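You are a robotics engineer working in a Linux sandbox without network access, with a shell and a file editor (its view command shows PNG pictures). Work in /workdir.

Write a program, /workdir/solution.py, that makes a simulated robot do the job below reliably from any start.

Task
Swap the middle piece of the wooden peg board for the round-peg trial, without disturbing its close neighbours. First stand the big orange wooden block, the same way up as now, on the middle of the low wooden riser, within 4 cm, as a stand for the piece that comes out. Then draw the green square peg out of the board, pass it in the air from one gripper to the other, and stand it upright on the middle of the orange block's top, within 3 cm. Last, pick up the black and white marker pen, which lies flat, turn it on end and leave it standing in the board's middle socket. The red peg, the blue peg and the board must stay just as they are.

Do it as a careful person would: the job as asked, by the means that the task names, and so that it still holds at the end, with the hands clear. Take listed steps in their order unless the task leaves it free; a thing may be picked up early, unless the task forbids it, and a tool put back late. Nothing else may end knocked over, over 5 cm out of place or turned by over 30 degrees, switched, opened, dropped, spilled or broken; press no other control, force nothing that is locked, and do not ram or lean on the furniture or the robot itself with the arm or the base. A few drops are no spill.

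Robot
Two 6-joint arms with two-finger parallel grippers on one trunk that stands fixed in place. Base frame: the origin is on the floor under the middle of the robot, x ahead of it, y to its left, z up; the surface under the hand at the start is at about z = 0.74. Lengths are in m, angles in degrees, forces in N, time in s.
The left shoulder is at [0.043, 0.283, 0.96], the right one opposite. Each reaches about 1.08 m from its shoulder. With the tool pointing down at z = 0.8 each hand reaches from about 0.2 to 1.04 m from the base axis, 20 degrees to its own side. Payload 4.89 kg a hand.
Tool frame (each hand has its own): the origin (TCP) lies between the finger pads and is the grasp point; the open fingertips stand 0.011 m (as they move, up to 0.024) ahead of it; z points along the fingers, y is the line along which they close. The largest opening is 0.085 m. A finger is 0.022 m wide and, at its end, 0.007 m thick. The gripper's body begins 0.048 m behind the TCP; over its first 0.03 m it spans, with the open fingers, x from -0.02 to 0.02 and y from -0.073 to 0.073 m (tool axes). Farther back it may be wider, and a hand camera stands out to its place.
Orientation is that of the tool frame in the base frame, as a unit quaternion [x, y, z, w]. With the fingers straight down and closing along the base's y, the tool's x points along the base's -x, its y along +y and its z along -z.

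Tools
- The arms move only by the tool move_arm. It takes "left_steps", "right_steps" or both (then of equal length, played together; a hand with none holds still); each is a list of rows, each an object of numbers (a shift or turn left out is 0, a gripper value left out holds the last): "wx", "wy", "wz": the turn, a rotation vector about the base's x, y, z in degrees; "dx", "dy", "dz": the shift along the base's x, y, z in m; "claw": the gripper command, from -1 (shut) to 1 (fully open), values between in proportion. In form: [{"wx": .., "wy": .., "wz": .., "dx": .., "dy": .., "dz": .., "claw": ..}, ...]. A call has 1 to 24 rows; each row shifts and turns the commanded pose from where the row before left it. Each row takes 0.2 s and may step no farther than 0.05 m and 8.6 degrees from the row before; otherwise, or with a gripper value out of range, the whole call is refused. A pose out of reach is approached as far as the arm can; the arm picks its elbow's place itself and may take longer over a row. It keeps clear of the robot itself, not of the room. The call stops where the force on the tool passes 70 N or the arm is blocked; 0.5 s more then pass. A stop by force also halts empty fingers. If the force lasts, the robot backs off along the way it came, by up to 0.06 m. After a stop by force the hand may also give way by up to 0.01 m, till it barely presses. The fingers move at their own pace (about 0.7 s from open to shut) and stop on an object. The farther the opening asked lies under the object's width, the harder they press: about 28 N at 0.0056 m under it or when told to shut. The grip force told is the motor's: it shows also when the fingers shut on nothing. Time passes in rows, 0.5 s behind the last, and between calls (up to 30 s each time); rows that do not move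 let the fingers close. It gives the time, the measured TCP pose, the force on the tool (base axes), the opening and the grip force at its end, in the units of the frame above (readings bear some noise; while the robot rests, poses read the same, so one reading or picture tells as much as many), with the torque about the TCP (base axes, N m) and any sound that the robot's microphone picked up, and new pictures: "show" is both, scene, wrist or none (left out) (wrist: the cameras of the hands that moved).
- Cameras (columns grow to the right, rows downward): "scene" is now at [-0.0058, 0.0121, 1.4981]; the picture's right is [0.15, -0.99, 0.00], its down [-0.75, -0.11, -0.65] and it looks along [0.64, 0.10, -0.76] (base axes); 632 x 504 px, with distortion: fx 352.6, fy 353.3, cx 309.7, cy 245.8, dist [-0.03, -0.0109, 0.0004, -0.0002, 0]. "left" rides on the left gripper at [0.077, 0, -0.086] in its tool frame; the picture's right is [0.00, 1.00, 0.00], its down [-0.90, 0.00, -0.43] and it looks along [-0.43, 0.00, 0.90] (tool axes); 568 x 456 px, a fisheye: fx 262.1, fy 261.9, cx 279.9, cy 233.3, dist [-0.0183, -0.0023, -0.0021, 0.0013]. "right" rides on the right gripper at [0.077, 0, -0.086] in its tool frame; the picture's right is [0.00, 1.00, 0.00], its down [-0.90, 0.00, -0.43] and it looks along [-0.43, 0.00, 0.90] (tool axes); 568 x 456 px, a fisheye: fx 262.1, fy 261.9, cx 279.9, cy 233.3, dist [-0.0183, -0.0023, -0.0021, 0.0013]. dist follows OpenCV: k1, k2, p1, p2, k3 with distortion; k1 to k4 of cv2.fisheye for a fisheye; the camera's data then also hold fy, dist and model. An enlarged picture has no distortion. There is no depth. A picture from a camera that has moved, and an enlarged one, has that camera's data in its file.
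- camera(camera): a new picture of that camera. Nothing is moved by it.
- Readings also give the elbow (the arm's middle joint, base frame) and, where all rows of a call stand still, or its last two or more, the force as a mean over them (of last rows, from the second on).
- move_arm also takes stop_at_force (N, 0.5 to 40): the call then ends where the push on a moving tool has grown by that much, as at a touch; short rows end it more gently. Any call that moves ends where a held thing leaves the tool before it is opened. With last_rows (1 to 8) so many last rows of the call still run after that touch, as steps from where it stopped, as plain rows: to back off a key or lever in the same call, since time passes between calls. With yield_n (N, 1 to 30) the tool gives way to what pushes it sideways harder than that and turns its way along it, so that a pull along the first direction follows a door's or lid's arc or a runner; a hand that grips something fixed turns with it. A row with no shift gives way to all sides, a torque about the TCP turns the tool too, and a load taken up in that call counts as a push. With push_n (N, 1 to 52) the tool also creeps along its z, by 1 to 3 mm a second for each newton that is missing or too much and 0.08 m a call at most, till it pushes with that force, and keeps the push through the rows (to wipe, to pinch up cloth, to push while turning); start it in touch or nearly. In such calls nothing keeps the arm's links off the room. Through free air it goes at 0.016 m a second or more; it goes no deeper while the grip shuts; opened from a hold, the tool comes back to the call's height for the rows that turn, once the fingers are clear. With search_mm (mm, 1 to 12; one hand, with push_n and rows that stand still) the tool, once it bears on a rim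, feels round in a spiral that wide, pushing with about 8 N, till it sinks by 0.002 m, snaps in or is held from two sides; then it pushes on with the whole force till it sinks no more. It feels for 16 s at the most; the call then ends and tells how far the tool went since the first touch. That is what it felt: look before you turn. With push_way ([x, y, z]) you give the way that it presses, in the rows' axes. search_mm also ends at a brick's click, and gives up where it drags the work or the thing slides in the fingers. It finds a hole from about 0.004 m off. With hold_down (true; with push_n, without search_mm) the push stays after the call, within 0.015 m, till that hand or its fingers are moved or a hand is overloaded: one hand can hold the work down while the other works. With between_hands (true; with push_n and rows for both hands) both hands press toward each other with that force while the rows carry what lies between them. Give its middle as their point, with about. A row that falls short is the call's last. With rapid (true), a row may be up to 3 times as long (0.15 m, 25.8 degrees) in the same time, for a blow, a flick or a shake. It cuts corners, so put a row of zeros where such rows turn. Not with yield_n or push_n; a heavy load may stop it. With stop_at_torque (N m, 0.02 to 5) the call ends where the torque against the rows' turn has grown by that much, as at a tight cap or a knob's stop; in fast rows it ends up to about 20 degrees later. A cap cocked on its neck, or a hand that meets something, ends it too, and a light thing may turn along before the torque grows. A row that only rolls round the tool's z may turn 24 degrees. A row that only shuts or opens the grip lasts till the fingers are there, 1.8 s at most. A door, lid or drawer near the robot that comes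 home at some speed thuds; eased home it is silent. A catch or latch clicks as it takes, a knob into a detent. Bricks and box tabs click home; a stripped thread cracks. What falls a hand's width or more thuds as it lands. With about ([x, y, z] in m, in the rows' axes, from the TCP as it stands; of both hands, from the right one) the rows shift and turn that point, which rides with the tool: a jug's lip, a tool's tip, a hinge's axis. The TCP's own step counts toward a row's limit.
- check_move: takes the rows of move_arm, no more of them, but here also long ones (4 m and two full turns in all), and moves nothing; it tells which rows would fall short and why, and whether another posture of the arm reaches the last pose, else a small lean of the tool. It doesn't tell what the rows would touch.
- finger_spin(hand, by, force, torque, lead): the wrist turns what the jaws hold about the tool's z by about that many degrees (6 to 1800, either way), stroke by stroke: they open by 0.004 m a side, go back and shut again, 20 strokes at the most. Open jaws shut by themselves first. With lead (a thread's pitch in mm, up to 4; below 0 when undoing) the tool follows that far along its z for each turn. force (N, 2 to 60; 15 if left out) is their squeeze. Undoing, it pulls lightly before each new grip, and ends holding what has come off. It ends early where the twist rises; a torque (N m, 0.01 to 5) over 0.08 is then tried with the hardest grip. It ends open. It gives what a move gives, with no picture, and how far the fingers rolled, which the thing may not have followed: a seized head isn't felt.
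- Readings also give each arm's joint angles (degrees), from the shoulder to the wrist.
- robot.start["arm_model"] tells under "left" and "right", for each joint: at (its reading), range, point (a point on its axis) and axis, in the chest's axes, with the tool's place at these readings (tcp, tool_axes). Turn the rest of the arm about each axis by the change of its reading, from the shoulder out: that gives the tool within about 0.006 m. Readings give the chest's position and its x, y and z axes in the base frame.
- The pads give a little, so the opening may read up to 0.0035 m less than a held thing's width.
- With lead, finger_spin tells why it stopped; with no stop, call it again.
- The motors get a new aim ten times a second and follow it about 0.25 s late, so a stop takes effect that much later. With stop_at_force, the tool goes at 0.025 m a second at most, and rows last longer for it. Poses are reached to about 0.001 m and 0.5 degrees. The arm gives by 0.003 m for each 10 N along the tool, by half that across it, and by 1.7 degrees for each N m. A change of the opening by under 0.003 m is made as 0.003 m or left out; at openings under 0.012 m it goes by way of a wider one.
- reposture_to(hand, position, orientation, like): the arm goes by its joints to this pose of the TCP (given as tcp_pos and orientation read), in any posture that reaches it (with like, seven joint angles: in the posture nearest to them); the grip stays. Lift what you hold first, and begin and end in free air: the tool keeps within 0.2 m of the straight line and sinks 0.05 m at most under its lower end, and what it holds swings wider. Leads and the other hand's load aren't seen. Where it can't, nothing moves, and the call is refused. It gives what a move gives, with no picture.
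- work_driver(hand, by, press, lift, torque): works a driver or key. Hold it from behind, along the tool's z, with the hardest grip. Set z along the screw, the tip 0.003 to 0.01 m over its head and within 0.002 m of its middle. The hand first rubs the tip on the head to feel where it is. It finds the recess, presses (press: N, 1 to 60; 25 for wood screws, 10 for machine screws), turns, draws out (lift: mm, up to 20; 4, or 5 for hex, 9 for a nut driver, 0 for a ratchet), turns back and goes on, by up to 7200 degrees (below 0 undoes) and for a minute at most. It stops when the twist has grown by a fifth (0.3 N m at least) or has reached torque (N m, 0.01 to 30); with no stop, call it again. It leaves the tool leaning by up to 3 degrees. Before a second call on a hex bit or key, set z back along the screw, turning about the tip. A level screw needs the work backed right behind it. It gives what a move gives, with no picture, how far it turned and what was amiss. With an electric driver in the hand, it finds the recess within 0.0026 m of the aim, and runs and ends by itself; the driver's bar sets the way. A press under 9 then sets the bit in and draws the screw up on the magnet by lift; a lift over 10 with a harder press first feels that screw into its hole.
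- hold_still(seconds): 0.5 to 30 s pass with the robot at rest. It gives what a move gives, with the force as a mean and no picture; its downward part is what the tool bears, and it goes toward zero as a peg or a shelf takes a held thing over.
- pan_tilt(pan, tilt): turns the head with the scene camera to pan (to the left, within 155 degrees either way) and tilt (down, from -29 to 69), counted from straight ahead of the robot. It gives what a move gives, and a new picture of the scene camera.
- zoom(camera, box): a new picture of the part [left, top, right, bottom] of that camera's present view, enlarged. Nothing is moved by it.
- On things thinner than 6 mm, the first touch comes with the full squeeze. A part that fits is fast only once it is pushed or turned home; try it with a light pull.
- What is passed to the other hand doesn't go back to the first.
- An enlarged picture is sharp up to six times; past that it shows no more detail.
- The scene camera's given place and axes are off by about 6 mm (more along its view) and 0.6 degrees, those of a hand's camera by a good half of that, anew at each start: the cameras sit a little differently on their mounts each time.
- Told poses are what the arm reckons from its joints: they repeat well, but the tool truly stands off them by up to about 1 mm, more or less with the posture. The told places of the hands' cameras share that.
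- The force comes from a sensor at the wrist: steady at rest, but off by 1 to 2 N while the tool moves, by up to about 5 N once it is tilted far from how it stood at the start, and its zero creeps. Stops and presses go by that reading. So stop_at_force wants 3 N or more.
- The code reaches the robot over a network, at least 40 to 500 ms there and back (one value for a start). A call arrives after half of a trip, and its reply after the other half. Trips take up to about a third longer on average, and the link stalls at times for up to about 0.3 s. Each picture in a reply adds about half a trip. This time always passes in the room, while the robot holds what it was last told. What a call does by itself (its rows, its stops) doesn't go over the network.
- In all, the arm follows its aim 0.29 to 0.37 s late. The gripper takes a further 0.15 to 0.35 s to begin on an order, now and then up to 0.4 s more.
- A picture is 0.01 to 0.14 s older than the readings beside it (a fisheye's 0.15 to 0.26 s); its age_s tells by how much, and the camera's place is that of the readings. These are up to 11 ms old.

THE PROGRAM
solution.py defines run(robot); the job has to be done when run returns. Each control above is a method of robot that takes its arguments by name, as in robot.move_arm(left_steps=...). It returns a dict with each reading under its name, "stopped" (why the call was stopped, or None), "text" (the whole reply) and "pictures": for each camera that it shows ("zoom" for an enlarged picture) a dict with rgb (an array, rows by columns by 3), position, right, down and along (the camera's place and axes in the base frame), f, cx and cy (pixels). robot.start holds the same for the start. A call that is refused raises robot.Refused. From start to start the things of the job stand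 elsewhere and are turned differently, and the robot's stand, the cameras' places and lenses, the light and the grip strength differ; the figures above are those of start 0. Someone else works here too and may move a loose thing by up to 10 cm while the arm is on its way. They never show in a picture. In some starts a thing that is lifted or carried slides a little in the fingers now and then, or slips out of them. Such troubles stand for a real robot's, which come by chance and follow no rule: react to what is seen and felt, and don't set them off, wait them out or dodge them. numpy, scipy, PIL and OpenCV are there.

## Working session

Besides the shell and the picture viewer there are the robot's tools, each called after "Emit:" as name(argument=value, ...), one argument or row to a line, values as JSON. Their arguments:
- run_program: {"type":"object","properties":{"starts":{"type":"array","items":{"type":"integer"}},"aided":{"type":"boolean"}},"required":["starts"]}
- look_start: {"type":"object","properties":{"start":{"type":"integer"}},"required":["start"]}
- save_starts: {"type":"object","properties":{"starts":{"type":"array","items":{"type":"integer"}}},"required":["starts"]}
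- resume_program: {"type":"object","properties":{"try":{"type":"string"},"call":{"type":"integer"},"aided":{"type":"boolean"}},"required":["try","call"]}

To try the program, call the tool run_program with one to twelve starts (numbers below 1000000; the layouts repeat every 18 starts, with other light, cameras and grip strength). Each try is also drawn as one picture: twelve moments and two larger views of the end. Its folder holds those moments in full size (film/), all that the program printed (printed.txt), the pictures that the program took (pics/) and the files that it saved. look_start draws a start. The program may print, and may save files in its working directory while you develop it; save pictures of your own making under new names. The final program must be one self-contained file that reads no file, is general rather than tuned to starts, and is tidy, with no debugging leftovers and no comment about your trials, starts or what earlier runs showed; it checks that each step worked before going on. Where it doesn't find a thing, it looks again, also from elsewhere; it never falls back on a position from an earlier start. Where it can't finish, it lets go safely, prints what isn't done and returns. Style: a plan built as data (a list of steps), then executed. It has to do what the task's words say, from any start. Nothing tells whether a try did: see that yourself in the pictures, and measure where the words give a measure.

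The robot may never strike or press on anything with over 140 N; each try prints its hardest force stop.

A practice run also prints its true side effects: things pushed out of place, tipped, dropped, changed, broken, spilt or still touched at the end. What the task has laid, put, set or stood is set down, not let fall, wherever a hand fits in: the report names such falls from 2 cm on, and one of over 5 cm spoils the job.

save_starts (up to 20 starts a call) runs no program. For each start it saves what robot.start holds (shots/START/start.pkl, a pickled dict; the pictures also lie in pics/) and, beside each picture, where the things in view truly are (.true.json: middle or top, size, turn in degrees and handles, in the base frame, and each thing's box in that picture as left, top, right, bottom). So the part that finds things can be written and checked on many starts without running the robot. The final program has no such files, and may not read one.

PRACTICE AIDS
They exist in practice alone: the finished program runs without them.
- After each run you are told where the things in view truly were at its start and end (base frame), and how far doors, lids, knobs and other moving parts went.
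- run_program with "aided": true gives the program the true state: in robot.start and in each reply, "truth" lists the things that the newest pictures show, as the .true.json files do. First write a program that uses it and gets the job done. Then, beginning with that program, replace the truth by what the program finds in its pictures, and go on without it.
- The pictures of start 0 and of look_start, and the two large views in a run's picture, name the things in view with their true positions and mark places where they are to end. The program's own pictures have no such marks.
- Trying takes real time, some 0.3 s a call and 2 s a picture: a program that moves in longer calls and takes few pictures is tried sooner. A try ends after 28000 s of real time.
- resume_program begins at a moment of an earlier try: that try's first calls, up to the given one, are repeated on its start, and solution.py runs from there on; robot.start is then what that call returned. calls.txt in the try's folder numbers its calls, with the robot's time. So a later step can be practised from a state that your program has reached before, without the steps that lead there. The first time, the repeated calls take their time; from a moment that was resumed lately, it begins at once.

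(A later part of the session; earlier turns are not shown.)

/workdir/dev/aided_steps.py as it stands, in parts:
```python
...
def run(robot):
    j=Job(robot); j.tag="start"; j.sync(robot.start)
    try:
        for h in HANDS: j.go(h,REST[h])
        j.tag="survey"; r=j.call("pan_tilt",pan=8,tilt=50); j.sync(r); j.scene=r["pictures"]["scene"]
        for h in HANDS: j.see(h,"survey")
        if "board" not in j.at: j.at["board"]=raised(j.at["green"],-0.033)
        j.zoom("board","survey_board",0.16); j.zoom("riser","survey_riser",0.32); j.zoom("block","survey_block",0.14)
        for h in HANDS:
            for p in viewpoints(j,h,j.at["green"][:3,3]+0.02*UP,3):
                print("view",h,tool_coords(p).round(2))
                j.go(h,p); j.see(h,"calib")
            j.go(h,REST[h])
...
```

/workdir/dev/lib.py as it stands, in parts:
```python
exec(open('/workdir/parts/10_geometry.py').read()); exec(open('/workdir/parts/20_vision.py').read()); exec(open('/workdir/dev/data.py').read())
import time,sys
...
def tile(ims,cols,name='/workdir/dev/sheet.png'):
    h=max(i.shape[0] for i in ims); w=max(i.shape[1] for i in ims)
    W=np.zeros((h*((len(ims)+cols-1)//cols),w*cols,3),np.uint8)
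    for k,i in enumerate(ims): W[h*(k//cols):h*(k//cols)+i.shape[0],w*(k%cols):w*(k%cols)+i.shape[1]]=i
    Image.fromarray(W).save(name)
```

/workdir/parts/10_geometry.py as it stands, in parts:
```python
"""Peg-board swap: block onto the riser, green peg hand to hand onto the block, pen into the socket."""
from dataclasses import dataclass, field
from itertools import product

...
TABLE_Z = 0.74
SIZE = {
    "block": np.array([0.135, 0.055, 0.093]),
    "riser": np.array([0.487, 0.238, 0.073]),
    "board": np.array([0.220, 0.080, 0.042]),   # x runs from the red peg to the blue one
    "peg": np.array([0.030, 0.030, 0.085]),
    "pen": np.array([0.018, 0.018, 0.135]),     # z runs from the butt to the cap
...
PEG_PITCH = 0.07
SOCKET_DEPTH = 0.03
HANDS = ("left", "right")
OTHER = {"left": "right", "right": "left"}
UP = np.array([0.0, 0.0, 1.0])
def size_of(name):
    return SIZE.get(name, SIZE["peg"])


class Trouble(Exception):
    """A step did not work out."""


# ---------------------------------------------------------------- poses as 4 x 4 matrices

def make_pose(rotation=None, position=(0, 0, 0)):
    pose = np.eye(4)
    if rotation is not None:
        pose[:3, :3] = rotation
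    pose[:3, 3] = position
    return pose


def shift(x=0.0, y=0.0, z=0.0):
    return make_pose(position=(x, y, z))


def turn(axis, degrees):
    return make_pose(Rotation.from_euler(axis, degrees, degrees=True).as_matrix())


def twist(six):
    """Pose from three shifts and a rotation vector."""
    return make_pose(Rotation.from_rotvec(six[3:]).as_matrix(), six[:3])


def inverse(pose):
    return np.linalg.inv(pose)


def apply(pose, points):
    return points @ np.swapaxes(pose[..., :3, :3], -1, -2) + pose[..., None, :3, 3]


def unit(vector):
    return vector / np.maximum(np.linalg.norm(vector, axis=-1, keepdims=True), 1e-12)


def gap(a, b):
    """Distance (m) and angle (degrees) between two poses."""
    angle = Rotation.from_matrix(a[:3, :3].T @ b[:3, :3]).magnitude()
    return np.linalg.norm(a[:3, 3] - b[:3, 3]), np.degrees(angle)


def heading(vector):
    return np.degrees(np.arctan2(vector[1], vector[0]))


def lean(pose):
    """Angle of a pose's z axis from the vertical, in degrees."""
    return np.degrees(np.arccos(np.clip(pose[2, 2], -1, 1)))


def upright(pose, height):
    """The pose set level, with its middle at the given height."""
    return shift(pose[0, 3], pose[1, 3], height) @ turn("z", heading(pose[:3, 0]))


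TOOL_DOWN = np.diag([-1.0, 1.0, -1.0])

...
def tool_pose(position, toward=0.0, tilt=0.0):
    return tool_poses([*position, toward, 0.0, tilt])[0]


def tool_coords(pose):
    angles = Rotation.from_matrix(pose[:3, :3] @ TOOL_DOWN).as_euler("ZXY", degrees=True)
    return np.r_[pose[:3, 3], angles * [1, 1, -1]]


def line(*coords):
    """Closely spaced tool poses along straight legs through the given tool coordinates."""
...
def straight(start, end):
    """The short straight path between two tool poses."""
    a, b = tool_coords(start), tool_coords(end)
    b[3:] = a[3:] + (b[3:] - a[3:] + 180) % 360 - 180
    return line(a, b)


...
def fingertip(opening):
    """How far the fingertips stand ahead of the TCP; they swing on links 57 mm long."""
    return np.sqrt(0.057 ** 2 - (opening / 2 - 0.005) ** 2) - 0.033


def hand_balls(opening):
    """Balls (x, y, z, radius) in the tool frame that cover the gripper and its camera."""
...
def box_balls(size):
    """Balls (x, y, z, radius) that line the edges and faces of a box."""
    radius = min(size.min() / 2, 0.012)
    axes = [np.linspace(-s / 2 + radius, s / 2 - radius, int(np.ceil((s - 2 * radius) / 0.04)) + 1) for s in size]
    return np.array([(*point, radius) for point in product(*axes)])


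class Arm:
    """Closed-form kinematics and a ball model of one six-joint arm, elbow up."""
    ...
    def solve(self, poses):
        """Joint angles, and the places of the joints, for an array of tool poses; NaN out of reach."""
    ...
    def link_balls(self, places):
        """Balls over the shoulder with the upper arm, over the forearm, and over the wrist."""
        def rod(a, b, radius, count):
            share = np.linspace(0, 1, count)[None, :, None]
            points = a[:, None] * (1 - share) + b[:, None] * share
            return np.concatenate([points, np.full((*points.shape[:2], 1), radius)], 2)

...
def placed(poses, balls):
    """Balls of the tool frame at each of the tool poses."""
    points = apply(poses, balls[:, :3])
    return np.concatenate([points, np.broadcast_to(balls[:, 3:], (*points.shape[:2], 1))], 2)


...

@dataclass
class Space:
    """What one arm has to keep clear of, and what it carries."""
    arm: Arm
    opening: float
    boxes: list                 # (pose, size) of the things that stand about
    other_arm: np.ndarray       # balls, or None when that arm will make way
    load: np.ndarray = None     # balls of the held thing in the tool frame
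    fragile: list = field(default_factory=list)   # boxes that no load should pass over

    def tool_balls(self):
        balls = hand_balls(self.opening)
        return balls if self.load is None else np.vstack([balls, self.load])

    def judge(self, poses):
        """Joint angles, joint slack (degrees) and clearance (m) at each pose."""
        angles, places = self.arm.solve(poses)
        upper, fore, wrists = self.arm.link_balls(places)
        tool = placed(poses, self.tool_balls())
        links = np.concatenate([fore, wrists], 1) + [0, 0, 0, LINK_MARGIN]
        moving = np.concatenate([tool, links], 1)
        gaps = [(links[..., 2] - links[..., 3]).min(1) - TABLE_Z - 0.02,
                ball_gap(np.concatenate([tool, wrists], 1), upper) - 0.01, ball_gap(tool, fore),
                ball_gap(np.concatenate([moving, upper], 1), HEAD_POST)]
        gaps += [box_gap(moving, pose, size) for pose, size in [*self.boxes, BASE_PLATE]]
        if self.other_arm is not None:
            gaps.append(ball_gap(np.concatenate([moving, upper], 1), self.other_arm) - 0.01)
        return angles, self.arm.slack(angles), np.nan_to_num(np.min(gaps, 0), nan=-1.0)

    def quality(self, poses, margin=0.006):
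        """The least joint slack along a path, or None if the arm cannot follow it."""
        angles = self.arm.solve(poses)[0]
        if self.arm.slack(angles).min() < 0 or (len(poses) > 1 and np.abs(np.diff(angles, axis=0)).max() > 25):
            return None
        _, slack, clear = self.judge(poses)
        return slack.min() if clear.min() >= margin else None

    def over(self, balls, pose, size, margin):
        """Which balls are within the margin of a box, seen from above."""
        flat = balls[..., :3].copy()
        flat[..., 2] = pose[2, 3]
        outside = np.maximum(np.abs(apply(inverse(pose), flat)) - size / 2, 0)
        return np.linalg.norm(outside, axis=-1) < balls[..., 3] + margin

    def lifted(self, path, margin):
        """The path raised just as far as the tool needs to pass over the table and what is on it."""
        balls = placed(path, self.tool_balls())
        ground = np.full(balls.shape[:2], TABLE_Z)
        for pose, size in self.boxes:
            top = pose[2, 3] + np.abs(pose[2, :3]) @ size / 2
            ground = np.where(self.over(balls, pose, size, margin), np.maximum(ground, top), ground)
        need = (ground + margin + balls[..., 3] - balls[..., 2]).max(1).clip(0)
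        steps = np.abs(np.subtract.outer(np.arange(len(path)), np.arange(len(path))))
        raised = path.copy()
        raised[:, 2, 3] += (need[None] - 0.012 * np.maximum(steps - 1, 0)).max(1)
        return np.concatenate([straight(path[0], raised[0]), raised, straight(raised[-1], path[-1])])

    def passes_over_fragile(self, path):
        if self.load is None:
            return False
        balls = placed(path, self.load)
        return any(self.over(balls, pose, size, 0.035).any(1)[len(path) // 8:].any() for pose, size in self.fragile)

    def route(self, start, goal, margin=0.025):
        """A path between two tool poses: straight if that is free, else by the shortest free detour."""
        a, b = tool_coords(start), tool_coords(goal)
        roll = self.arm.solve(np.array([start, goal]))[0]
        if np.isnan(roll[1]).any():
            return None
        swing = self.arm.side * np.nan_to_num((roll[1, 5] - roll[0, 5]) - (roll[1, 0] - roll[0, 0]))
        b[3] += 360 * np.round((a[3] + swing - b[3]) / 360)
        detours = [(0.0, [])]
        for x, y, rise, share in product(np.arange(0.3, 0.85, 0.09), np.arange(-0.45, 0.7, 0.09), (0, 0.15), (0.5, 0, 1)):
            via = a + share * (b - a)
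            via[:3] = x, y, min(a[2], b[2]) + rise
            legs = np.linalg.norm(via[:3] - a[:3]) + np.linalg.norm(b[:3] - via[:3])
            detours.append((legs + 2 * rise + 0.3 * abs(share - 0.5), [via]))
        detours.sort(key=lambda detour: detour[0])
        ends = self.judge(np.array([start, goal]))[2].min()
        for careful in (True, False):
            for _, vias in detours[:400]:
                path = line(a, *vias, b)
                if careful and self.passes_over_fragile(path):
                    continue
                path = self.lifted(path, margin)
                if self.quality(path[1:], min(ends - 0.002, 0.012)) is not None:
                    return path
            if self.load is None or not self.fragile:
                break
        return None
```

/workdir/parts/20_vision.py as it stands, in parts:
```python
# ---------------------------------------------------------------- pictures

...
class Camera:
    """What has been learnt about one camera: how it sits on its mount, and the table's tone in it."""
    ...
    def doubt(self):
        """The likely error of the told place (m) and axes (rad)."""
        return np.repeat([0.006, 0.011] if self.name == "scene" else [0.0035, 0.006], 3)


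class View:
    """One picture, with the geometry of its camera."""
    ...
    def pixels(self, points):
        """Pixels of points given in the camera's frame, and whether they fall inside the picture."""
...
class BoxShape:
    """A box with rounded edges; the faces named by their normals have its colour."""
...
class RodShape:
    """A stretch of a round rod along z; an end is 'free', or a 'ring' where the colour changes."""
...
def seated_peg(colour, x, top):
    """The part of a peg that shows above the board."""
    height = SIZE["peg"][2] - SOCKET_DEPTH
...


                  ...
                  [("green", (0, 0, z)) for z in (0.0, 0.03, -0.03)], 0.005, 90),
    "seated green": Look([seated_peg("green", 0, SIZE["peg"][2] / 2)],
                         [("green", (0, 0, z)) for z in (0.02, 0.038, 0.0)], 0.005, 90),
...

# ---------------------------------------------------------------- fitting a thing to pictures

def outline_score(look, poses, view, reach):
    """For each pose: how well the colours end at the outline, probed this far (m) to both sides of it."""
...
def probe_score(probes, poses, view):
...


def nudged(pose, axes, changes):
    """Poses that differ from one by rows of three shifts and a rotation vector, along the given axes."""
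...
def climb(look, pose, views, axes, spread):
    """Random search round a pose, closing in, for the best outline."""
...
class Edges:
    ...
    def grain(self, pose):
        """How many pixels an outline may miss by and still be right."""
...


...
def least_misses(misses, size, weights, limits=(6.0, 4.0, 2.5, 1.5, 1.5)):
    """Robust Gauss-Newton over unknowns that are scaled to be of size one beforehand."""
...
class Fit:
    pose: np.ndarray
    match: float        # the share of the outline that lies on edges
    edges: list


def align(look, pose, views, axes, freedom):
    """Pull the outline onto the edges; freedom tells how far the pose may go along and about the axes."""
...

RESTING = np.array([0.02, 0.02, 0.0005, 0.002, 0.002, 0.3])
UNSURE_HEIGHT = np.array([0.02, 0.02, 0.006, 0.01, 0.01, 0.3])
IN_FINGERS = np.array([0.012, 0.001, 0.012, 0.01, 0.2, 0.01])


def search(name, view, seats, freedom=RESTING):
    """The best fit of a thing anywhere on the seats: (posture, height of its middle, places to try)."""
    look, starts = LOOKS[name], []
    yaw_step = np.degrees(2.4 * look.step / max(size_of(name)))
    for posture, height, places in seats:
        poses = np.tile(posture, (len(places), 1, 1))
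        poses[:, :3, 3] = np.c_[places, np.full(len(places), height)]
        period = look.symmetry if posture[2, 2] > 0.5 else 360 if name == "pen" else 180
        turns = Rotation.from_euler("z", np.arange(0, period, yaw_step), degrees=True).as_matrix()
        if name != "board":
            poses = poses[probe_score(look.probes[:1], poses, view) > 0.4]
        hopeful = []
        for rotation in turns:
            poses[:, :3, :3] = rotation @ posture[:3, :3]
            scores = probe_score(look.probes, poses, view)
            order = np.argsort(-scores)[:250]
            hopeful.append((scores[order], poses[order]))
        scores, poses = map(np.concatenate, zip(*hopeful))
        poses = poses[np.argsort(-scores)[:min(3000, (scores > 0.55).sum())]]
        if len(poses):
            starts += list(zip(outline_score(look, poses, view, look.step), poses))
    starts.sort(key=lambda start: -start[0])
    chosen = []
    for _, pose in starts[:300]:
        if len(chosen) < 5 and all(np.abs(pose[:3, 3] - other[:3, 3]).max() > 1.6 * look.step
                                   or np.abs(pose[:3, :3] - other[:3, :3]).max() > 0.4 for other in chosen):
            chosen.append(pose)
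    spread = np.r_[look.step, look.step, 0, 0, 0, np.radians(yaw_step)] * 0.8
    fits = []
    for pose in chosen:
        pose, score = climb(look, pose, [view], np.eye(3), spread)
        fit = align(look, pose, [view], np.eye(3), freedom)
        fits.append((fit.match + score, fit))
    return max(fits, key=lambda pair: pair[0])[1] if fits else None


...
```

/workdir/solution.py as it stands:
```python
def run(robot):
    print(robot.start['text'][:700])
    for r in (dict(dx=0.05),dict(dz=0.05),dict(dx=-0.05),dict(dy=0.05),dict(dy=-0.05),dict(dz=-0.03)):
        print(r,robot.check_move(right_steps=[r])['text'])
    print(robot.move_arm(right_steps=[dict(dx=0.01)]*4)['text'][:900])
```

```bash
cd /workdir && cp -r parts dev/parts_v1 && python3 - <<'EOF'
p='parts/20_vision.py'; s=open(p).read()
i=s.index('RESTING = np.array')
s=s[:i]+'''RESTING = np.array([0.02, 0.02, 0.0005, 0.002, 0.002, 0.3])
UNSURE_HEIGHT = np.array([0.02, 0.02, 0.006, 0.01, 0.01, 0.3])
IN_FINGERS = np.array([0.012, 0.001, 0.012, 0.01, 0.2, 0.01])
LEANING = np.array([0.01, 0.01, 0.002, 0.2, 0.2, 0.001])


def best_fit(look, poses, views, axes, spread, freedom, doubts=0.0, tries=4):
    """Refine the most promising of many poses, and keep the best; doubts count against each pose."""
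    scores = np.mean([outline_score(look, poses, view, look.step) for view in views], 0)
    doubts = np.broadcast_to(doubts, scores.shape)
    chosen = []
    for index in np.argsort(doubts - scores)[:400]:
        if len(chosen) < tries and all(np.abs(poses[index, :3, 3] - poses[other, :3, 3]).max() > 1.6 * look.step
                                       or np.abs(poses[index, :3, :3] - poses[other, :3, :3]).max() > 0.25
                                       for other in chosen):
            chosen.append(index)
    fits = []
    for index in chosen:
        pose, score = climb(look, poses[index], views, axes, spread)
        fit = align(look, pose, views, axes, freedom)
        fit.merit = fit.match + score - doubts[index]
        fits.append(fit)
    return max(fits, key=lambda fit: fit.merit)


def search(look, view, posture, places, freedom=RESTING):
    """The best fit of a thing in the given posture at any of the places, turned in any way about the vertical."""
    yaw_step = np.degrees(2.4 * look.step / look.length)
    poses = np.tile(posture, (len(places), 1, 1))
    poses[:, :3, 3] = places
    if not any(look.probes[0][1][:2]):
        poses = poses[probe_score(look.probes[:1], poses, view) > 0.4]
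    period = look.symmetry if posture[2, 2] > 0.5 else 360
    hopeful = []
    for rotation in Rotation.from_euler("z", np.arange(0, period, yaw_step), degrees=True).as_matrix():
        poses[:, :3, :3] = rotation @ posture[:3, :3]
        scores = probe_score(look.probes, poses, view)
        order = np.argsort(-scores)[:250]
        hopeful.append((scores[order], poses[order]))
    scores, poses = map(np.concatenate, zip(*hopeful))
    poses = poses[np.argsort(-scores)[:min(3000, (scores > 0.55).sum())]]
    spread = np.r_[look.step, look.step, 0, 0, 0, np.radians(yaw_step)] * 0.8
    return best_fit(look, poses, [view], np.eye(3), spread, freedom) if len(poses) else None


def track(look, pose, view, spread, freedom=RESTING):
    """The best fit of a resting thing within about the spread (m) of where it is thought to be."""
    steps = np.r_[spread, spread, min(spread, freedom[2]), 0, 0, 5 * spread]
    return best_fit(look, pose[None], [view], np.eye(3), steps, freedom)


def fit_in_fingers(look, tool, inside, views):
    """The best fit of a held thing, which may have slid along the pads or turned between them."""
    slides, turns = np.arange(-0.036, 0.037, 0.004), np.radians(np.arange(-36, 37, 4))
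    changes = np.array([(x, 0, z, 0, angle, 0) for x, z, angle in product(slides, slides, turns)])
    doubts = 0.1 * np.linalg.norm(changes / [0.036, 1, 0.036, 1, 0.6, 1], axis=1)
    poses = nudged(tool, tool[:3, :3], changes) @ inside
    return best_fit(look, poses, views, tool[:3, :3], np.array([0.003, 0, 0.003, 0, 0.04, 0]), IN_FINGERS, doubts)


def fit_in_socket(look, standing, views):
    """The best fit of the pen in its socket, where it may lean and its foot has some play."""
    foot = shift(*standing[:3, 3]) @ shift(z=-SIZE["pen"][2] / 2)
    play, leans = np.arange(-0.009, 0.01, 0.0045), np.radians(np.arange(-32, 33, 4))
    changes = np.array([(x, y, 0, a, b, 0) for x, y, a, b in product(play, play, leans, leans)])
    poses = nudged(foot, np.eye(3), changes) @ inverse(foot) @ standing
    return best_fit(look, poses, views, np.eye(3), np.array([0.002, 0.002, 0.001, 0.03, 0.03, 0]), LEANING)


def calibrate(board, fits):
    """Adjust the board's pose and the mounts of all cameras that saw it, together; returns the pose."""
    board = upright(board, TABLE_Z + SIZE["board"][2] / 2)
    edges = [e for fit in fits for e in fit.edges]
    cameras = {e.view.camera.name: e.view.camera for e in edges}

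    def unpack(values):
        sixes = iter(values.reshape(-1, 6))
        return (nudged(board, np.eye(3), next(sixes) * RESTING)[0],
                {name: twist(next(sixes) * camera.doubt()) for name, camera in cameras.items()})

    def misses(values):
        pose, mounts = unpack(values)
        return np.concatenate([e.misses(pose, mounts[e.view.camera.name]) / e.grain(board) for e in edges])

    weights = 0.25 * np.concatenate([e.weights for e in edges])
    pose, mounts = unpack(least_misses(misses, 6 + 6 * len(cameras), weights, (30, 12, 6, 3, 2, 1.5)))
    for name, camera in cameras.items():
        camera.mount = mounts[name]
    return pose
'''
s=s.replace('''    match: float        # the share of the outline that lies on edges
    edges: list
''','''    match: float        # the share of the outline that lies on edges
    edges: list
    merit: float = 0.0
''')
a=s.index('@dataclass\nclass Look'); b=s.index('# ---------------------------------------------------------------- fitting')
s=s[:a]+'''@dataclass
class Look:
    """The coloured shapes of a thing, points in and beside it with their colours, and how to search for it."""
    shapes: list
    probes: list
    step: float
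    length: float
    symmetry: int       # degrees of turn about z after which it looks the same


PEG_TOP = SIZE["board"][2] / 2 + SIZE["peg"][2] - SOCKET_DEPTH
LOOKS = {
    "block": Look([BoxShape("orange", SIZE["block"], rounding=0.001, faces="y+ y- z+ z-")],
                  [("orange", (0, 0, 0.03))]
                  + [("orange", (x, y, 0.04)) for x, y in product((-0.045, 0.045), (-0.018, 0.018))],
                  0.007, 0.135, 180),
    "riser": Look([BoxShape("pale", SIZE["riser"], faces="z+")],
                  [("pale", (x, y, SIZE["riser"][2] / 2)) for x, y in product((0, -0.22, 0.22), (0, -0.1, 0.1))],
                  0.014, 0.487, 180),
    "board": Look([seated_peg("red", -PEG_PITCH, PEG_TOP), seated_peg("blue", PEG_PITCH, PEG_TOP)],
                  [("red", (-PEG_PITCH, 0, PEG_TOP - 0.015)), ("blue", (PEG_PITCH, 0, PEG_TOP - 0.015))],
                  0.006, 0.17, 360),
    "green": Look([BoxShape("green", SIZE["peg"], rounding=0.0015)],
                  [("green", (0, 0, z)) for z in (0.0, 0.03, -0.03)], 0.005, 0.085, 90),
    "seated green": Look([seated_peg("green", 0, SIZE["peg"][2] / 2)],
                         [("green", (0, 0, z)) for z in (0.02, 0.038, 0.0)], 0.005, 0.085, 90),
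    "pen": Look([RodShape("black", 0.0085, -0.0675, -0.0590, ("free", "ring")),
                 RodShape("white", 0.0085, -0.0590, 0.0185, ("ring", "ring")),
                 RodShape("black", 0.0090, 0.0185, 0.0675, ("ring", "free"))],
                [("white", (0, 0, 0)), ("white", (0, 0, -0.045)), ("black", (0, 0, 0.032)), ("black", (0, 0, 0.056))]
                + [("wood", (0, y, z)) for y, z in product((-0.02, 0.02), (-0.03, 0.04))],
                0.004, 0.135, 360),
}


'''+s[b:]
open(p,'w').write(s)

p='parts/10_geometry.py'; s=open(p).read()
s=s.replace('''class Trouble(Exception):
    """A step did not work out."""
''','''class Trouble(Exception):
    """A step did not work out; thing names what has to be handled anew, if not the step's own thing."""

    def __init__(self, message, thing=None):
        super().__init__(message)
        self.thing = thing
''')
s=s.replace('''TOOL_DOWN = ''','''def half_height(pose, size):
    return np.abs(pose[2, :3]) @ size / 2


def beside(points, pose, size):
    """How far points lie outside the outline of a box, seen from above."""
    flat = points[..., :3].copy()
    flat[..., 2] = pose[2, 3]
    return np.linalg.norm(np.maximum(np.abs(apply(inverse(pose), flat)) - size / 2, 0), axis=-1)


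def grid(step, low, high):
    """Points over a rectangle, at height zero."""
    return np.stack(np.meshgrid(np.arange(low[0], high[0], step), np.arange(low[1], high[1], step), 0), -1).reshape(-1, 3)


TOOL_DOWN = ''',1)
a=s.index('    def over(self'); b=s.index('    def lifted(')
s=s[:a]+s[b:]
s=s.replace('''            top = pose[2, 3] + np.abs(pose[2, :3]) @ size / 2
            ground = np.where(self.over(balls, pose, size, margin), np.maximum(ground, top), ground)
''','''            over = beside(balls, pose, size) < balls[..., 3] + margin
            ground = np.where(over, np.maximum(ground, pose[2, 3] + half_height(pose, size)), ground)
''')
s=s.replace('''        balls = placed(path, self.load)
        return any(self.over(balls, pose, size, 0.035).any(1)[len(path) // 8:].any() for pose, size in self.fragile)
''','''        balls = placed(path[len(path) // 8:], self.load)
        return any((beside(balls, pose, size) < balls[..., 3] + 0.035).any() for pose, size in self.fragile)

    def hides(self, pose, eye, points):
        """Whether the arm, or the body of its gripper, is in the line of sight from an eye to the points."""
        gripper = placed(pose[None], hand_balls(self.opening))
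        balls = np.concatenate([*self.arm.link_balls(self.arm.solve(pose[None])[1]), gripper], 1)[0]
        balls = balls[balls[:, 3] > 0.01]
        sight = np.linspace(points, np.broadcast_to(eye, points.shape), 60).reshape(-1, 1, 3)
        return (np.linalg.norm(sight - balls[:, :3], axis=2) < balls[:, 3] + 0.01).any()
''')
a=s.index('    def route(self')
s=s[:a]+'''    def routes(self, start, goal, margin):
        """Free paths between two tool poses: the straight one first, then ever longer detours."""
        a, b = tool_coords(start), tool_coords(goal)
        roll = self.arm.solve(np.array([start, goal]))[0]
        if np.isnan(roll[1]).any():
            return
        swing = self.arm.side * np.nan_to_num((roll[1, 5] - roll[0, 5]) - (roll[1, 0] - roll[0, 0]))
        b[3] += 360 * np.round((a[3] + swing - b[3]) / 360)
        detours = [(0.0, [])]
        for spot, rise, share in product(grid(0.09, (0.3, -0.45), (0.85, 0.7)), (0, 0.15), (0.5, 0, 1)):
            via = a + share * (b - a)
            via[:3] = spot + (min(a[2], b[2]) + rise) * UP
            legs = np.linalg.norm(via[:3] - a[:3]) + np.linalg.norm(b[:3] - via[:3])
            detours.append((legs + 2 * rise + 0.3 * abs(share - 0.5), [via]))
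        detours.sort(key=lambda detour: detour[0])
        ends = self.judge(np.array([start, goal]))[2].min()
        for over_fragile in (False, True):
            for _, vias in detours[:400]:
                path = line(a, *vias, b)
                if self.passes_over_fragile(path) == over_fragile:
                    path = self.lifted(path, margin)
                    if self.quality(path[1:], min(ends - 0.002, 0.012)) is not None:
                        yield path
'''
s=s.replace("from itertools import product","from itertools import islice, product")
open(p,'w').write(s)
EOF
cat > parts/30_motion.py <<'EOF'
# ---------------------------------------------------------------- moving the arms

WIDE = 0.085
CLEARANCE = 0.03        # how high a hand and its load pass over what is below them
REST = {"left": tool_pose((0.45, 0.58, 1.10)), "right": tool_pose((0.45, -0.52, 1.10))}


def calls_along(path, pace, gentle=True):
    """Split a path into move_arm calls: lists of poses one row apart, each call eased in and out."""
    moves = np.linalg.norm(np.diff(path[:, :3, 3], axis=0), axis=1)
    turns = Rotation.from_matrix(path[1:, :3, :3] @ np.swapaxes(path[:-1, :3, :3], 1, 2)).as_rotvec()
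    effort = np.r_[0, np.cumsum(np.maximum(moves / pace, np.linalg.norm(turns, axis=1) / min(0.12, 4 * pace)) + 1e-9)]
    calls = int(np.ceil(effort[-1] / 20))
    count = int(np.ceil(effort[-1] / calls))
    speeds = np.r_[0.3, 0.7, np.ones(count - 1), 0.7, 0.3] if gentle and count > 1 else np.ones(count)
    for call in range(calls):
        marks = (call + np.cumsum(speeds) / speeds.sum()) * effort[-1] / calls
        index = np.clip(np.searchsorted(effort, marks) - 1, 0, len(moves) - 1)
        share = ((marks - effort[index]) / (effort[index + 1] - effort[index]))[:, None]
        poses = path[index].copy()
        poses[:, :3, 3] += share * (path[index + 1, :3, 3] - path[index, :3, 3])
        poses[:, :3, :3] = Rotation.from_rotvec(share * turns[index]).as_matrix() @ poses[:, :3, :3]
        yield poses


def rows_through(start, poses):
    rows = []
    for last, pose in zip([start, *poses], poses):
        spin = Rotation.from_matrix(pose[:3, :3] @ last[:3, :3].T).as_rotvec(degrees=True)
        rows.append(dict(zip(("dx", "dy", "dz", "wx", "wy", "wz"), map(float, np.r_[pose[:3, 3] - last[:3, 3], spin]))))
    return rows


class Body:
    """The robot, with what is known of the things around it and in its hands."""

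    def __init__(self, robot):
        self.robot = robot
        self.reading = dict(robot.start)
        self.arms = {hand: Arm(hand, robot.start) for hand in HANDS}
        self.at = {}        # name -> pose of a thing that stands or lies somewhere
        self.held = {}      # hand -> (name, pose of the thing in the tool frame)
        self.moved = False  # whether an arm may still be settling

    def call(self, control, **arguments):
        try:
            reply = getattr(self.robot, control)(**arguments)
        except self.robot.Refused as refusal:
            raise Trouble(f"{control} was refused: {refusal}") from None
        self.reading.update(reply)
        return reply

    def tcp(self, hand):
        rotation = Rotation.from_quat(self.reading[hand + "_orientation"]).as_matrix()
        return make_pose(rotation, self.reading[hand + "_tcp_pos"])

    def opening(self, hand):
        return self.reading[hand + "_gripper_width"]

    def holder(self, name):
        return next((hand for hand, (held, _) in self.held.items() if held == name), None)

    def where(self, name):
        hand = self.holder(name)
        return self.tcp(hand) @ self.held[hand][1] if hand else self.at[name]

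    def room_around(self, points):
        """How far points are from the nearest thing, seen from above."""
        return np.min([beside(points, pose, size_of(name)) for name, pose in self.at.items()], 0)

    def load(self, hand):
        """Balls over what a hand holds, in its tool frame."""
        name, inside = self.held[hand]
        return placed(inside[None], box_balls(size_of(name)))[0]

    def arm_balls(self, hand, tcp):
        """Balls over a whole arm with its gripper, at the given tool pose."""
        arm = self.arms[hand]
        gripper = placed(tcp[None], hand_balls(self.opening(hand)))
        balls = np.concatenate([*arm.link_balls(arm.solve(tcp[None])[1]), gripper], 1)
        return balls[:, ~np.isnan(balls[0]).any(1)]

    def space(self, hand, opening=None, touching=(), alone=False):
        """The room of one arm; the things in touching are no obstacles, nor is the other arm if alone."""
        other = OTHER[hand]
        boxes = [(pose, size_of(name)) for name, pose in self.at.items() if name not in touching]
        space = Space(self.arms[hand], self.opening(hand) if opening is None else opening, boxes)
        if not alone:
            space.other_arm = self.arm_balls(other, self.tcp(other))
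            if other in self.held:
                space.other_arm = np.hstack([space.other_arm, placed(self.tcp(other)[None], self.load(other))])
        if hand in self.held and self.held[hand][0] not in touching:
            space.load = self.load(hand)
            space.fragile = [(self.at[peg], SIZE["peg"]) for peg in ("red", "blue")]
        return space

    def settle(self):
        if self.moved:
            self.moved = False
            self.call("hold_still", seconds=0.5)
            self.check_hold()

    def check_hold(self):
        for hand, (name, _) in list(self.held.items()):
            if self.opening(hand) < size_of(name).min() * 0.6:
                del self.held[hand]
                raise Trouble(f"the {name} slipped out of the {hand} hand")

    def move(self, hand, rows, **options):
        self.moved = True
        return self.call("move_arm", **{hand + "_steps": rows}, **options)["stopped"]

    def follow(self, hand, path, pace, guard=None):
        """Play a path; returns True if a touch harder than the guard (N) ended it."""
        for poses in calls_along(path, pace, gentle=not guard):
            stopped = self.move(hand, rows_through(self.tcp(hand), poses), **({"stop_at_force": guard} if guard else {}))
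            if stopped or gap(self.tcp(hand), poses[-1])[0] > 0.004:
                self.settle()
            self.check_hold()
            if stopped and guard:
                return True
            distance, angle = gap(self.tcp(hand), poses[-1])
            if stopped or distance > 0.005 or angle > 2.5:
                raise Trouble(f"the {hand} arm fell short of its path ({stopped or 'out of reach'})")
        return False

    def slide(self, hand, goal, pace=0.015, guard=None):
        """Move the tool straight to a pose."""
        return self.follow(hand, straight(self.tcp(hand), goal), pace, guard)

    def in_reach(self, hand, path):
        samples = path[np.linspace(0, len(path) - 1, min(len(path), 25)).astype(int)[1:]]
        rows = rows_through(self.tcp(hand), samples)
        return "would fall short" not in self.call("check_move", **{hand + "_steps": rows})["text"]

    def route(self, hand, goal):
        """A free path for the tool to a pose; the other arm makes way if it has to."""
        for path in islice(self.space(hand).routes(self.tcp(hand), goal, CLEARANCE), 12):
            if self.in_reach(hand, path):
                return path
        other = OTHER[hand]
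        if goal is REST[hand] or other in self.held or gap(self.tcp(other), REST[other])[0] < 0.02:
            raise Trouble(f"the {hand} arm has no free route")
        self.go(other, REST[other])
        return self.route(hand, goal)

    def go(self, hand, goal):
        distance, angle = gap(self.tcp(hand), goal)
        if distance > 0.003 or angle > 1:
            self.follow(hand, self.route(hand, goal), 0.028 if hand in self.held else 0.04)

    def rest(self, hands=HANDS):
        """Take the empty hands out of the way and out of the scene camera's view."""
        for hand in sorted(hands, key=lambda hand: -self.tcp(hand)[2, 3]):
            if hand not in self.held:
                self.go(hand, REST[hand])

    def set_fingers(self, hand, opening):
        self.move(hand, [{"claw": float(np.clip(2 * opening / WIDE - 1, -1, 1))}])

    def grasp(self, hand, name):
        """Shut the fingers on a thing; True if they stop at its width."""
        self.set_fingers(hand, 0)
        self.settle()
        if abs(self.opening(hand) - size_of(name).min() + 0.001) > 0.0045:
            return False
        inside = inverse(self.tcp(hand)) @ self.where(name)
        inside[1, 3] = 0.0
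        self.held[hand] = (name, inside)
        self.at.pop(name, None)
        return True

    def release(self, hand, opening):
        name, inside = self.held.pop(hand)
        if not self.holder(name):
            self.at[name] = self.tcp(hand) @ inside
        self.set_fingers(hand, opening)


EOF
sed -i 's/    other_arm: np.ndarray       # balls, or None when that arm will make way/    other_arm: np.ndarray = None    # balls, or None when that arm will make way/; s/    load: np.ndarray = None     # balls/    load: np.ndarray = None         # balls/' parts/10_geometry.py
cat > parts/35_seeing.py <<'EOF'
# ---------------------------------------------------------------- finding the things

TABLE = ((0.2, -0.6), (1.15, 0.85))
HEAD_POSES = ((10, 50), (40, 55), (-25, 50), (10, 68))
LOOKOUTS = (("left", (0.45, 0.35, 1.08)), ("right", (0.45, -0.15, 1.08)),
            ("left", (0.75, 0.3, 1.08)), ("right", (0.75, -0.15, 1.12)))
LYING = turn("y", 90)
POSTURES = {"green": (np.eye(4), LYING), "pen": (LYING,)}
SUPPORTS = {"block": ("riser",), "green": ("riser", "board", "block"), "pen": ("riser", "board")}
GOOD_MATCH = {"block": 0.62, "riser": 0.55, "board": 0.55, "green": 0.55, "pen": 0.55}


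def on_top(support, support_name, name):
    """The pose of a thing that stands on the middle of another's top."""
    return make_pose(position=support[:3, 3] + UP * (size_of(support_name)[2] + size_of(name)[2]) / 2)


def in_socket(board, name, place=0):
    """The pose of a peg or the pen that stands in one of the board's sockets."""
    return board @ shift(place * PEG_PITCH, 0, (SIZE["board"][2] + size_of(name)[2]) / 2 - SOCKET_DEPTH)


def nearest_twin(name, pose, reference):
    """Of the poses in which a thing looks the same, the one that is turned least from the reference."""
    twins = [pose @ turn("z", angle) for angle in range(0, 360, LOOKS[name].symmetry)]
    if name == "green":
        twins += [twin @ turn("x", 180) for twin in twins if abs(pose[2, 2]) < 0.5]
    return min(twins, key=lambda twin: gap(twin, reference)[1])


class Observer(Body):
    """The robot with its cameras."""

    def __init__(self, robot):
        super().__init__(robot)
        self.cameras = {name: Camera(name) for name in ("scene", *HANDS)}
        self.head, self.overview = None, None

    def view(self, hand):
        self.settle()
        return View(self.call("camera", camera=hand)["pictures"][hand], self.cameras[hand])

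    def scene(self, head=HEAD_POSES[0]):
        self.settle()
        picture = self.call("pan_tilt", pan=head[0], tilt=head[1])["pictures"]["scene"]
        self.head, self.overview = head, View(picture, self.cameras["scene"])
        return self.overview

    def close_up(self, pose, half):
        """A list with an enlarged scene picture of what is within half (m) of a pose; empty if out of view."""
        self.settle()
        overview = self.overview if self.head == HEAD_POSES[0] else self.scene()
        point = (inverse(overview.pose()) @ pose)[:3, 3]
        centre, seen = overview.pixels(point)
        if not seen:
            return []
        reach = half * overview.lens["f"] / point[2] * np.array([1.2, 1.0])
        box = np.clip([centre - reach, centre + reach], 0, overview.rgb.shape[1::-1]).astype(int)
        picture = self.call("zoom", camera="scene", box=box.ravel().tolist())["pictures"]["zoom"]
        return [View(picture, self.cameras["scene"])]

    def outlooks(self):
        """Pictures of the table, from one place after another."""
        for head in HEAD_POSES:
            yield self.scene(head)
        for hand, position in LOOKOUTS:
            if hand not in self.held:
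                self.go(hand, tool_pose(position))
                view = self.view(hand)
                self.rest([hand])
                yield view

    def seats(self, name, region):
        """The ways in which a thing may rest in a region: (look, posture, places of its middle)."""
        look = LOOKS[name]
        places = grid(look.step, *region)
        ground = np.full(len(places), TABLE_Z)
        for support in SUPPORTS.get(name, ()):
            if support in self.at:
                pose, size = self.at[support], size_of(support)
                ground[beside(places, pose, size) < 1e-3] = pose[2, 3] + size[2] / 2
        for posture in POSTURES.get(name, (np.eye(4),)):
            yield look, posture, places + np.outer(ground + half_height(posture, size_of(name)), UP)
        if name == "green":
            socket = in_socket(self.at["board"], name)[:3, 3]
            yield LOOKS["seated green"], np.eye(4), socket + grid(0.005, (-0.01, -0.01), (0.011, 0.011))

    def note(self, name, pose):
        self.at[name] = nearest_twin(name, pose, self.at[name]) if name in self.at else pose
        if name == "board":
            self.at.update(red=in_socket(pose, "red", -1), blue=in_socket(pose, "blue", 1))

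    def spot(self, name, views, region, freedom=RESTING):
        """Search the pictures for a resting thing in a region; True if it is there."""
        for view in views:
            fits = [search(look, view, posture, places, freedom) for look, posture, places in self.seats(name, region)]
            fits = [fit for fit in fits if fit and fit.match >= GOOD_MATCH[name]]
            if fits:
                self.note(name, max(fits, key=lambda fit: fit.merit).pose)
                return True
        return False

    def spot_again(self, name, views, reach=0.14):
        middle = self.at[name][:2, 3]
        return self.spot(name, views, (middle - reach, middle + reach))

    def find(self, name, freedom=RESTING):
        """Search the whole table for a thing."""
        if not self.spot(name, self.outlooks(), TABLE, freedom):
            raise Trouble(f"the {name} is nowhere to be seen")

    def check_place(self, name):
        """Look at a thing that has been found before, and search for it if it has gone."""
        if not self.spot_again(name, self.close_up(self.at[name], 0.1 + size_of(name).max() / 2), 0.05):
            self.find(name)

    def still_there(self, name, view):
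        pose = self.at[name]
        seated = name == "green" and gap(pose, in_socket(self.at["board"], name))[0] < 0.01
        fit = track(LOOKS["seated green" if seated else name], pose, view, 0.002)
        across = (inverse(pose) @ fit.pose)[1, 3]
        return fit.match > 0.4 and abs(across) < 0.004 and gap(pose, fit.pose)[1] < 8

    def check_grip(self, hand, witnesses=()):
        """See how a held thing lies in the fingers; returns how far (m) it has slid."""
        name, inside = self.held[hand]
        views = [self.view(camera) for camera in (hand, *witnesses)] + self.close_up(self.where(name), 0.12)
        tool = self.tcp(hand)
        fit = fit_in_fingers(LOOKS[name], tool, inside, views)
        if fit.match < 0.25:
            return 0.0
        now = inverse(tool) @ fit.pose
        self.held[hand] = (name, now)
        return np.linalg.norm(inverse(now)[:3, 3] - inverse(inside)[:3, 3])


EOF
cat > parts/40_grasps.py <<'EOF'
# ---------------------------------------------------------------- choosing grips and places

HOVER = 0.09            # height over a thing from which the hand looks at it
OPENING = {"block": WIDE, "green": 0.062, "pen": 0.056}
SUPPORT = {"block": "riser", "green": "block", "pen": "board"}
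PAUSE_HEIGHT = {"block": 0.03, "green": 0.035, "pen": SOCKET_DEPTH + 0.025}     # over its place
APPROACH = shift(z=-0.08)


def raised(pose, height):
    return shift(z=height) @ pose


def withdrawn(name, pose):
    """Where the open hand goes to leave a thing that it has let go."""
    return raised(pose, 0.08) if name == "block" else pose @ APPROACH


def ease(space, poses):
    """A score for the joint slack and clearance at some tool poses; None if one of them is not free."""
    _, slack, clear = space.judge(np.array(poses))
    if slack.min() < 0 or clear.min() < 0.006:
        return None
    return min(slack.min(), 25) + 0.02 * slack.min() + 500 * min(clear.min(), 0.02)


def descent(pose, height):
    return [raised(pose, h) for h in np.linspace(0, height, 4)]


def block_grips(block):
    """(penalty, tool pose): across the block's width, as deep as the fingers' links allow."""
    for back, tilt in product((0, 180), (0, 18, 28, 36, 44, -18, -28, -36, -44)):
        depth = 0.03 * np.cos(np.radians(tilt)) - 0.0195 * abs(np.sin(np.radians(tilt))) - 0.004
        yield 0.3 * abs(tilt), block @ tool_pose((0, 0, SIZE["block"][2] / 2 - depth), back, tilt)


def standing_grips(peg, row):
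    """(penalty, tool pose): the peg's top, best with the fingers shutting across the row of pegs."""
    for toward, tilt in product(range(0, 360, 90), (-12, -22, -32)):
        pose = peg @ tool_pose((0, 0, SIZE["peg"][2] / 2 - 0.004), toward, tilt)
        yield 0.1 * abs(tilt) + 30 * abs(pose[:3, 1] @ row), pose


def lying_grips(rod, width, offset, penalty=0.0):
    """(penalty, tool pose) for a rod that lies flat: slanted, so that it can be turned on end.

    The fingers lean toward the end that will be down, and touch it at the offset from its middle."""
    for tilt in (45, 35, 25):
        sin, cos = np.sin(np.radians(tilt)), np.cos(np.radians(tilt))
        position = rod[:3, 3] + rod[:3, 2] * (offset + fingertip(width) * sin - 0.011 * cos)
        position[2] = rod[2, 3] - width / 2 + 0.002 + fingertip(width) * cos + 0.011 * sin
        yield penalty + 0.6 * (45 - tilt), tool_pose(position, heading(rod[:3, 2]), -tilt)


def grips_of(name, pose, board):
    """The ways to take a thing. A lying one may be turned either end down; the pen stands best on its butt."""
    if name == "block":
        return list(block_grips(pose))
    if abs(pose[2, 2]) > 0.7:
        near_board = gap(pose, board)[0] < 0.08
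        return list(standing_grips(pose, board[:3, 0] * near_board))
    width, offset = size_of(name)[0], 0.003 if name == "pen" else 0.018
    return [*lying_grips(pose, width, offset),
            *lying_grips(pose @ turn("x", 180), width, offset, penalty=8.0 * (name == "pen"))]


def end_down(thing, tool):
    """The pose of a rod, turned if need be so that the end which the fingers point to is its lower one."""
    return thing @ turn("x", 180) if thing[:3, 2] @ tool[:3, 2] > 0 else thing


def taking_grip(peg, giver):
    """The second hand's pose on the peg's lower half, from the side away from the first hand."""
    peg = end_down(peg, giver)
    toward = heading(-(inverse(peg) @ giver)[:3, 2])
    aim = tool_pose((0, 0, -0.017), 90 * np.round(toward / 90), 65)
    return peg @ aim @ shift(z=0.012 - fingertip(SIZE["peg"][0]))


class Job(Observer):
    """The robot with its choices, and how far the job has come."""

    def __init__(self, robot):
        super().__init__(robot)
        self.placed = set()
        self.taker = None       # the hand that the peg has been passed to
        self.setbacks = 0       # with each one, the choices stray further from the usual ones
        self.random = np.random.default_rng(0)

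    def stray(self, count):
        return self.random.normal(size=count) * min(1.5 * self.setbacks, 6)

    def best(self, options, what):
        """The choice with the highest score from (score, choice) pairs."""
        if not options:
            raise Trouble(f"there is no way to {what}")
        return options[np.argmax(np.array([score for score, _ in options]) + self.stray(len(options)))][1]

    def place_of(self, name):
        support = self.at[SUPPORT[name]]
        return in_socket(support, name) if name == "pen" else on_top(support, SUPPORT[name], name)

    def places(self, hand, name, inside):
        """(score, tool pose) for the turns about the vertical in which a hand can set a thing down."""
        space = self.space(hand, OPENING[name], (name,), alone=True)
        inside = end_down(inside, np.eye(4))
        for yaw in range(0, 360, 10):
            pose = self.place_of(name) @ turn("z", yaw) @ inverse(inside)
            score = ease(space, [*descent(pose, 0.06), withdrawn(name, pose)])
            if score is None:
                continue
            if name == "pen":
                eye, pen = self.overview.pose()[:3, 3], raised(self.place_of(name), PAUSE_HEIGHT[name])
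                hidden = space.hides(raised(pose, PAUSE_HEIGHT[name]), eye, pen[:3, 3] - np.outer((0.02, 0.06), UP))
                score += -15 if hidden else 10 * (abs(pose[:3, 1] @ unit((pen[:3, 3] - eye) * [1, 1, 0])) - 1)
            yield score, pose

    def choose_place(self, name):
        """The tool pose that sets a held thing down at its place, with little rolling of the wrist."""
        hand = self.holder(name)

        def roll(pose):
            return np.nan_to_num(self.arms[hand].solve(pose[None])[0][0, 5])

        return self.best([(score - 0.01 * abs(roll(pose) - roll(self.tcp(hand))), pose)
                          for score, pose in self.places(hand, name, self.held[hand][1])], f"set the {name} down")

    def choose_grip(self, name):
        """The hand and tool pose that take a thing best, such that it can be set down at its place later."""
        thing, options = self.at[name], []
        to_pass = name == "green" and not self.taker
        hands = (self.taker,) if name == "green" and self.taker else HANDS
        for hand, (penalty, pose) in product(hands, grips_of(name, thing, self.at["board"])):
            take = ease(self.space(hand, OPENING[name], (name,), alone=True), descent(pose, HOVER))
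            if take is None:
                continue
            last_hand, last_grip = (OTHER[hand], taking_grip(thing, pose)) if to_pass else (hand, pose)
            puts = [score for score, _ in self.places(last_hand, name, inverse(last_grip) @ thing)]
            if puts:
                reach = thing[:2, 3] - self.arms[hand].base[:2]
                bonus = 5 * pose[:2, 2] @ unit(reach) if to_pass else -3 * np.linalg.norm(reach)
                options.append((min(take, max(puts)) - penalty + bonus, (hand, pose)))
        return self.best(options, f"take the {name}")

    def choose_meeting(self, giver):
        """The giving hand's pose for the hand-over: over a free part of the table, easy for both arms."""
        taker, giving = OTHER[giver], inverse(end_down(self.held[giver][1], np.eye(4)))
        taking = taking_grip(np.eye(4), giving)
        pegs = np.array([shift(*spot) @ shift(z=TABLE_Z + 0.115) @ turn("z", yaw)
                         for spot, yaw in product(grid(0.04, (0.36, -0.2), (0.66, 0.3)), range(0, 360, 10))])
        plans = ((giver, giving), (taker, taking), (taker, taking @ APPROACH))
        slack = np.min([self.arms[hand].slack(self.arms[hand].solve(pegs @ pose)[0]) for hand, pose in plans], 0)
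        score = np.minimum(slack, 30) + 0.1 * slack + self.stray(len(pegs))
        score += 200 * np.minimum(self.room_around(pegs[:, :3, 3]), 0.13) - 20 * np.abs(pegs[:, 1, 3])
        giver_space, taker_space = self.space(giver, alone=True), self.space(taker, OPENING["green"], alone=True)
        for index in np.argsort(-np.where(slack > 0, score, -np.inf))[:600]:
            give, take = pegs[index] @ giving, pegs[index] @ taking
            giving_arm = self.arm_balls(giver, give)
            taker_space.other_arm = giving_arm[:, np.linalg.norm(giving_arm[0, :, :3] - give[:3, 3], axis=1) > 0.06]
            if (taker_space.quality(straight(take @ APPROACH, take), 0.015) is not None
                    and giver_space.quality(straight(give @ APPROACH, give), 0.02) is not None):
                return give
        raise Trouble("there is no place for the hands to meet")

    def viewpoints(self, hand, target, count):
        """Free tool poses from which a hand's camera sees a point, turned as far apart as may be."""
        space = self.space(hand, alone=True)
        poses = [tool_pose(target, toward, tilt) @ shift(-0.02, 0, -0.13)
                 for tilt, toward in product((0, 20, -25, 40), range(0, 360, 30))]
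        poses = [pose for pose in poses if (space.quality(pose[None], 0.035) or 0) > 8]
        chosen = sorted(poses, key=lambda pose: gap(pose, self.tcp(hand))[1])[:1]
        while 0 < len(chosen) < count:
            chosen.append(max(poses, key=lambda pose: min(min(gap(pose, other)[1], 90) for other in chosen)))
        return chosen


EOF
cat > parts/50_steps.py <<'EOF'
# ---------------------------------------------------------------- the steps

TOUCH_N = 4.0
LOOSE_GRIP = 0.01       # a thing that has slid this far in the fingers is gripped anew
NEAR_ENOUGH = {"block": 0.025, "green": 0.02}
MOST_SETBACKS = 8       # for each thing


def survey(job, _):
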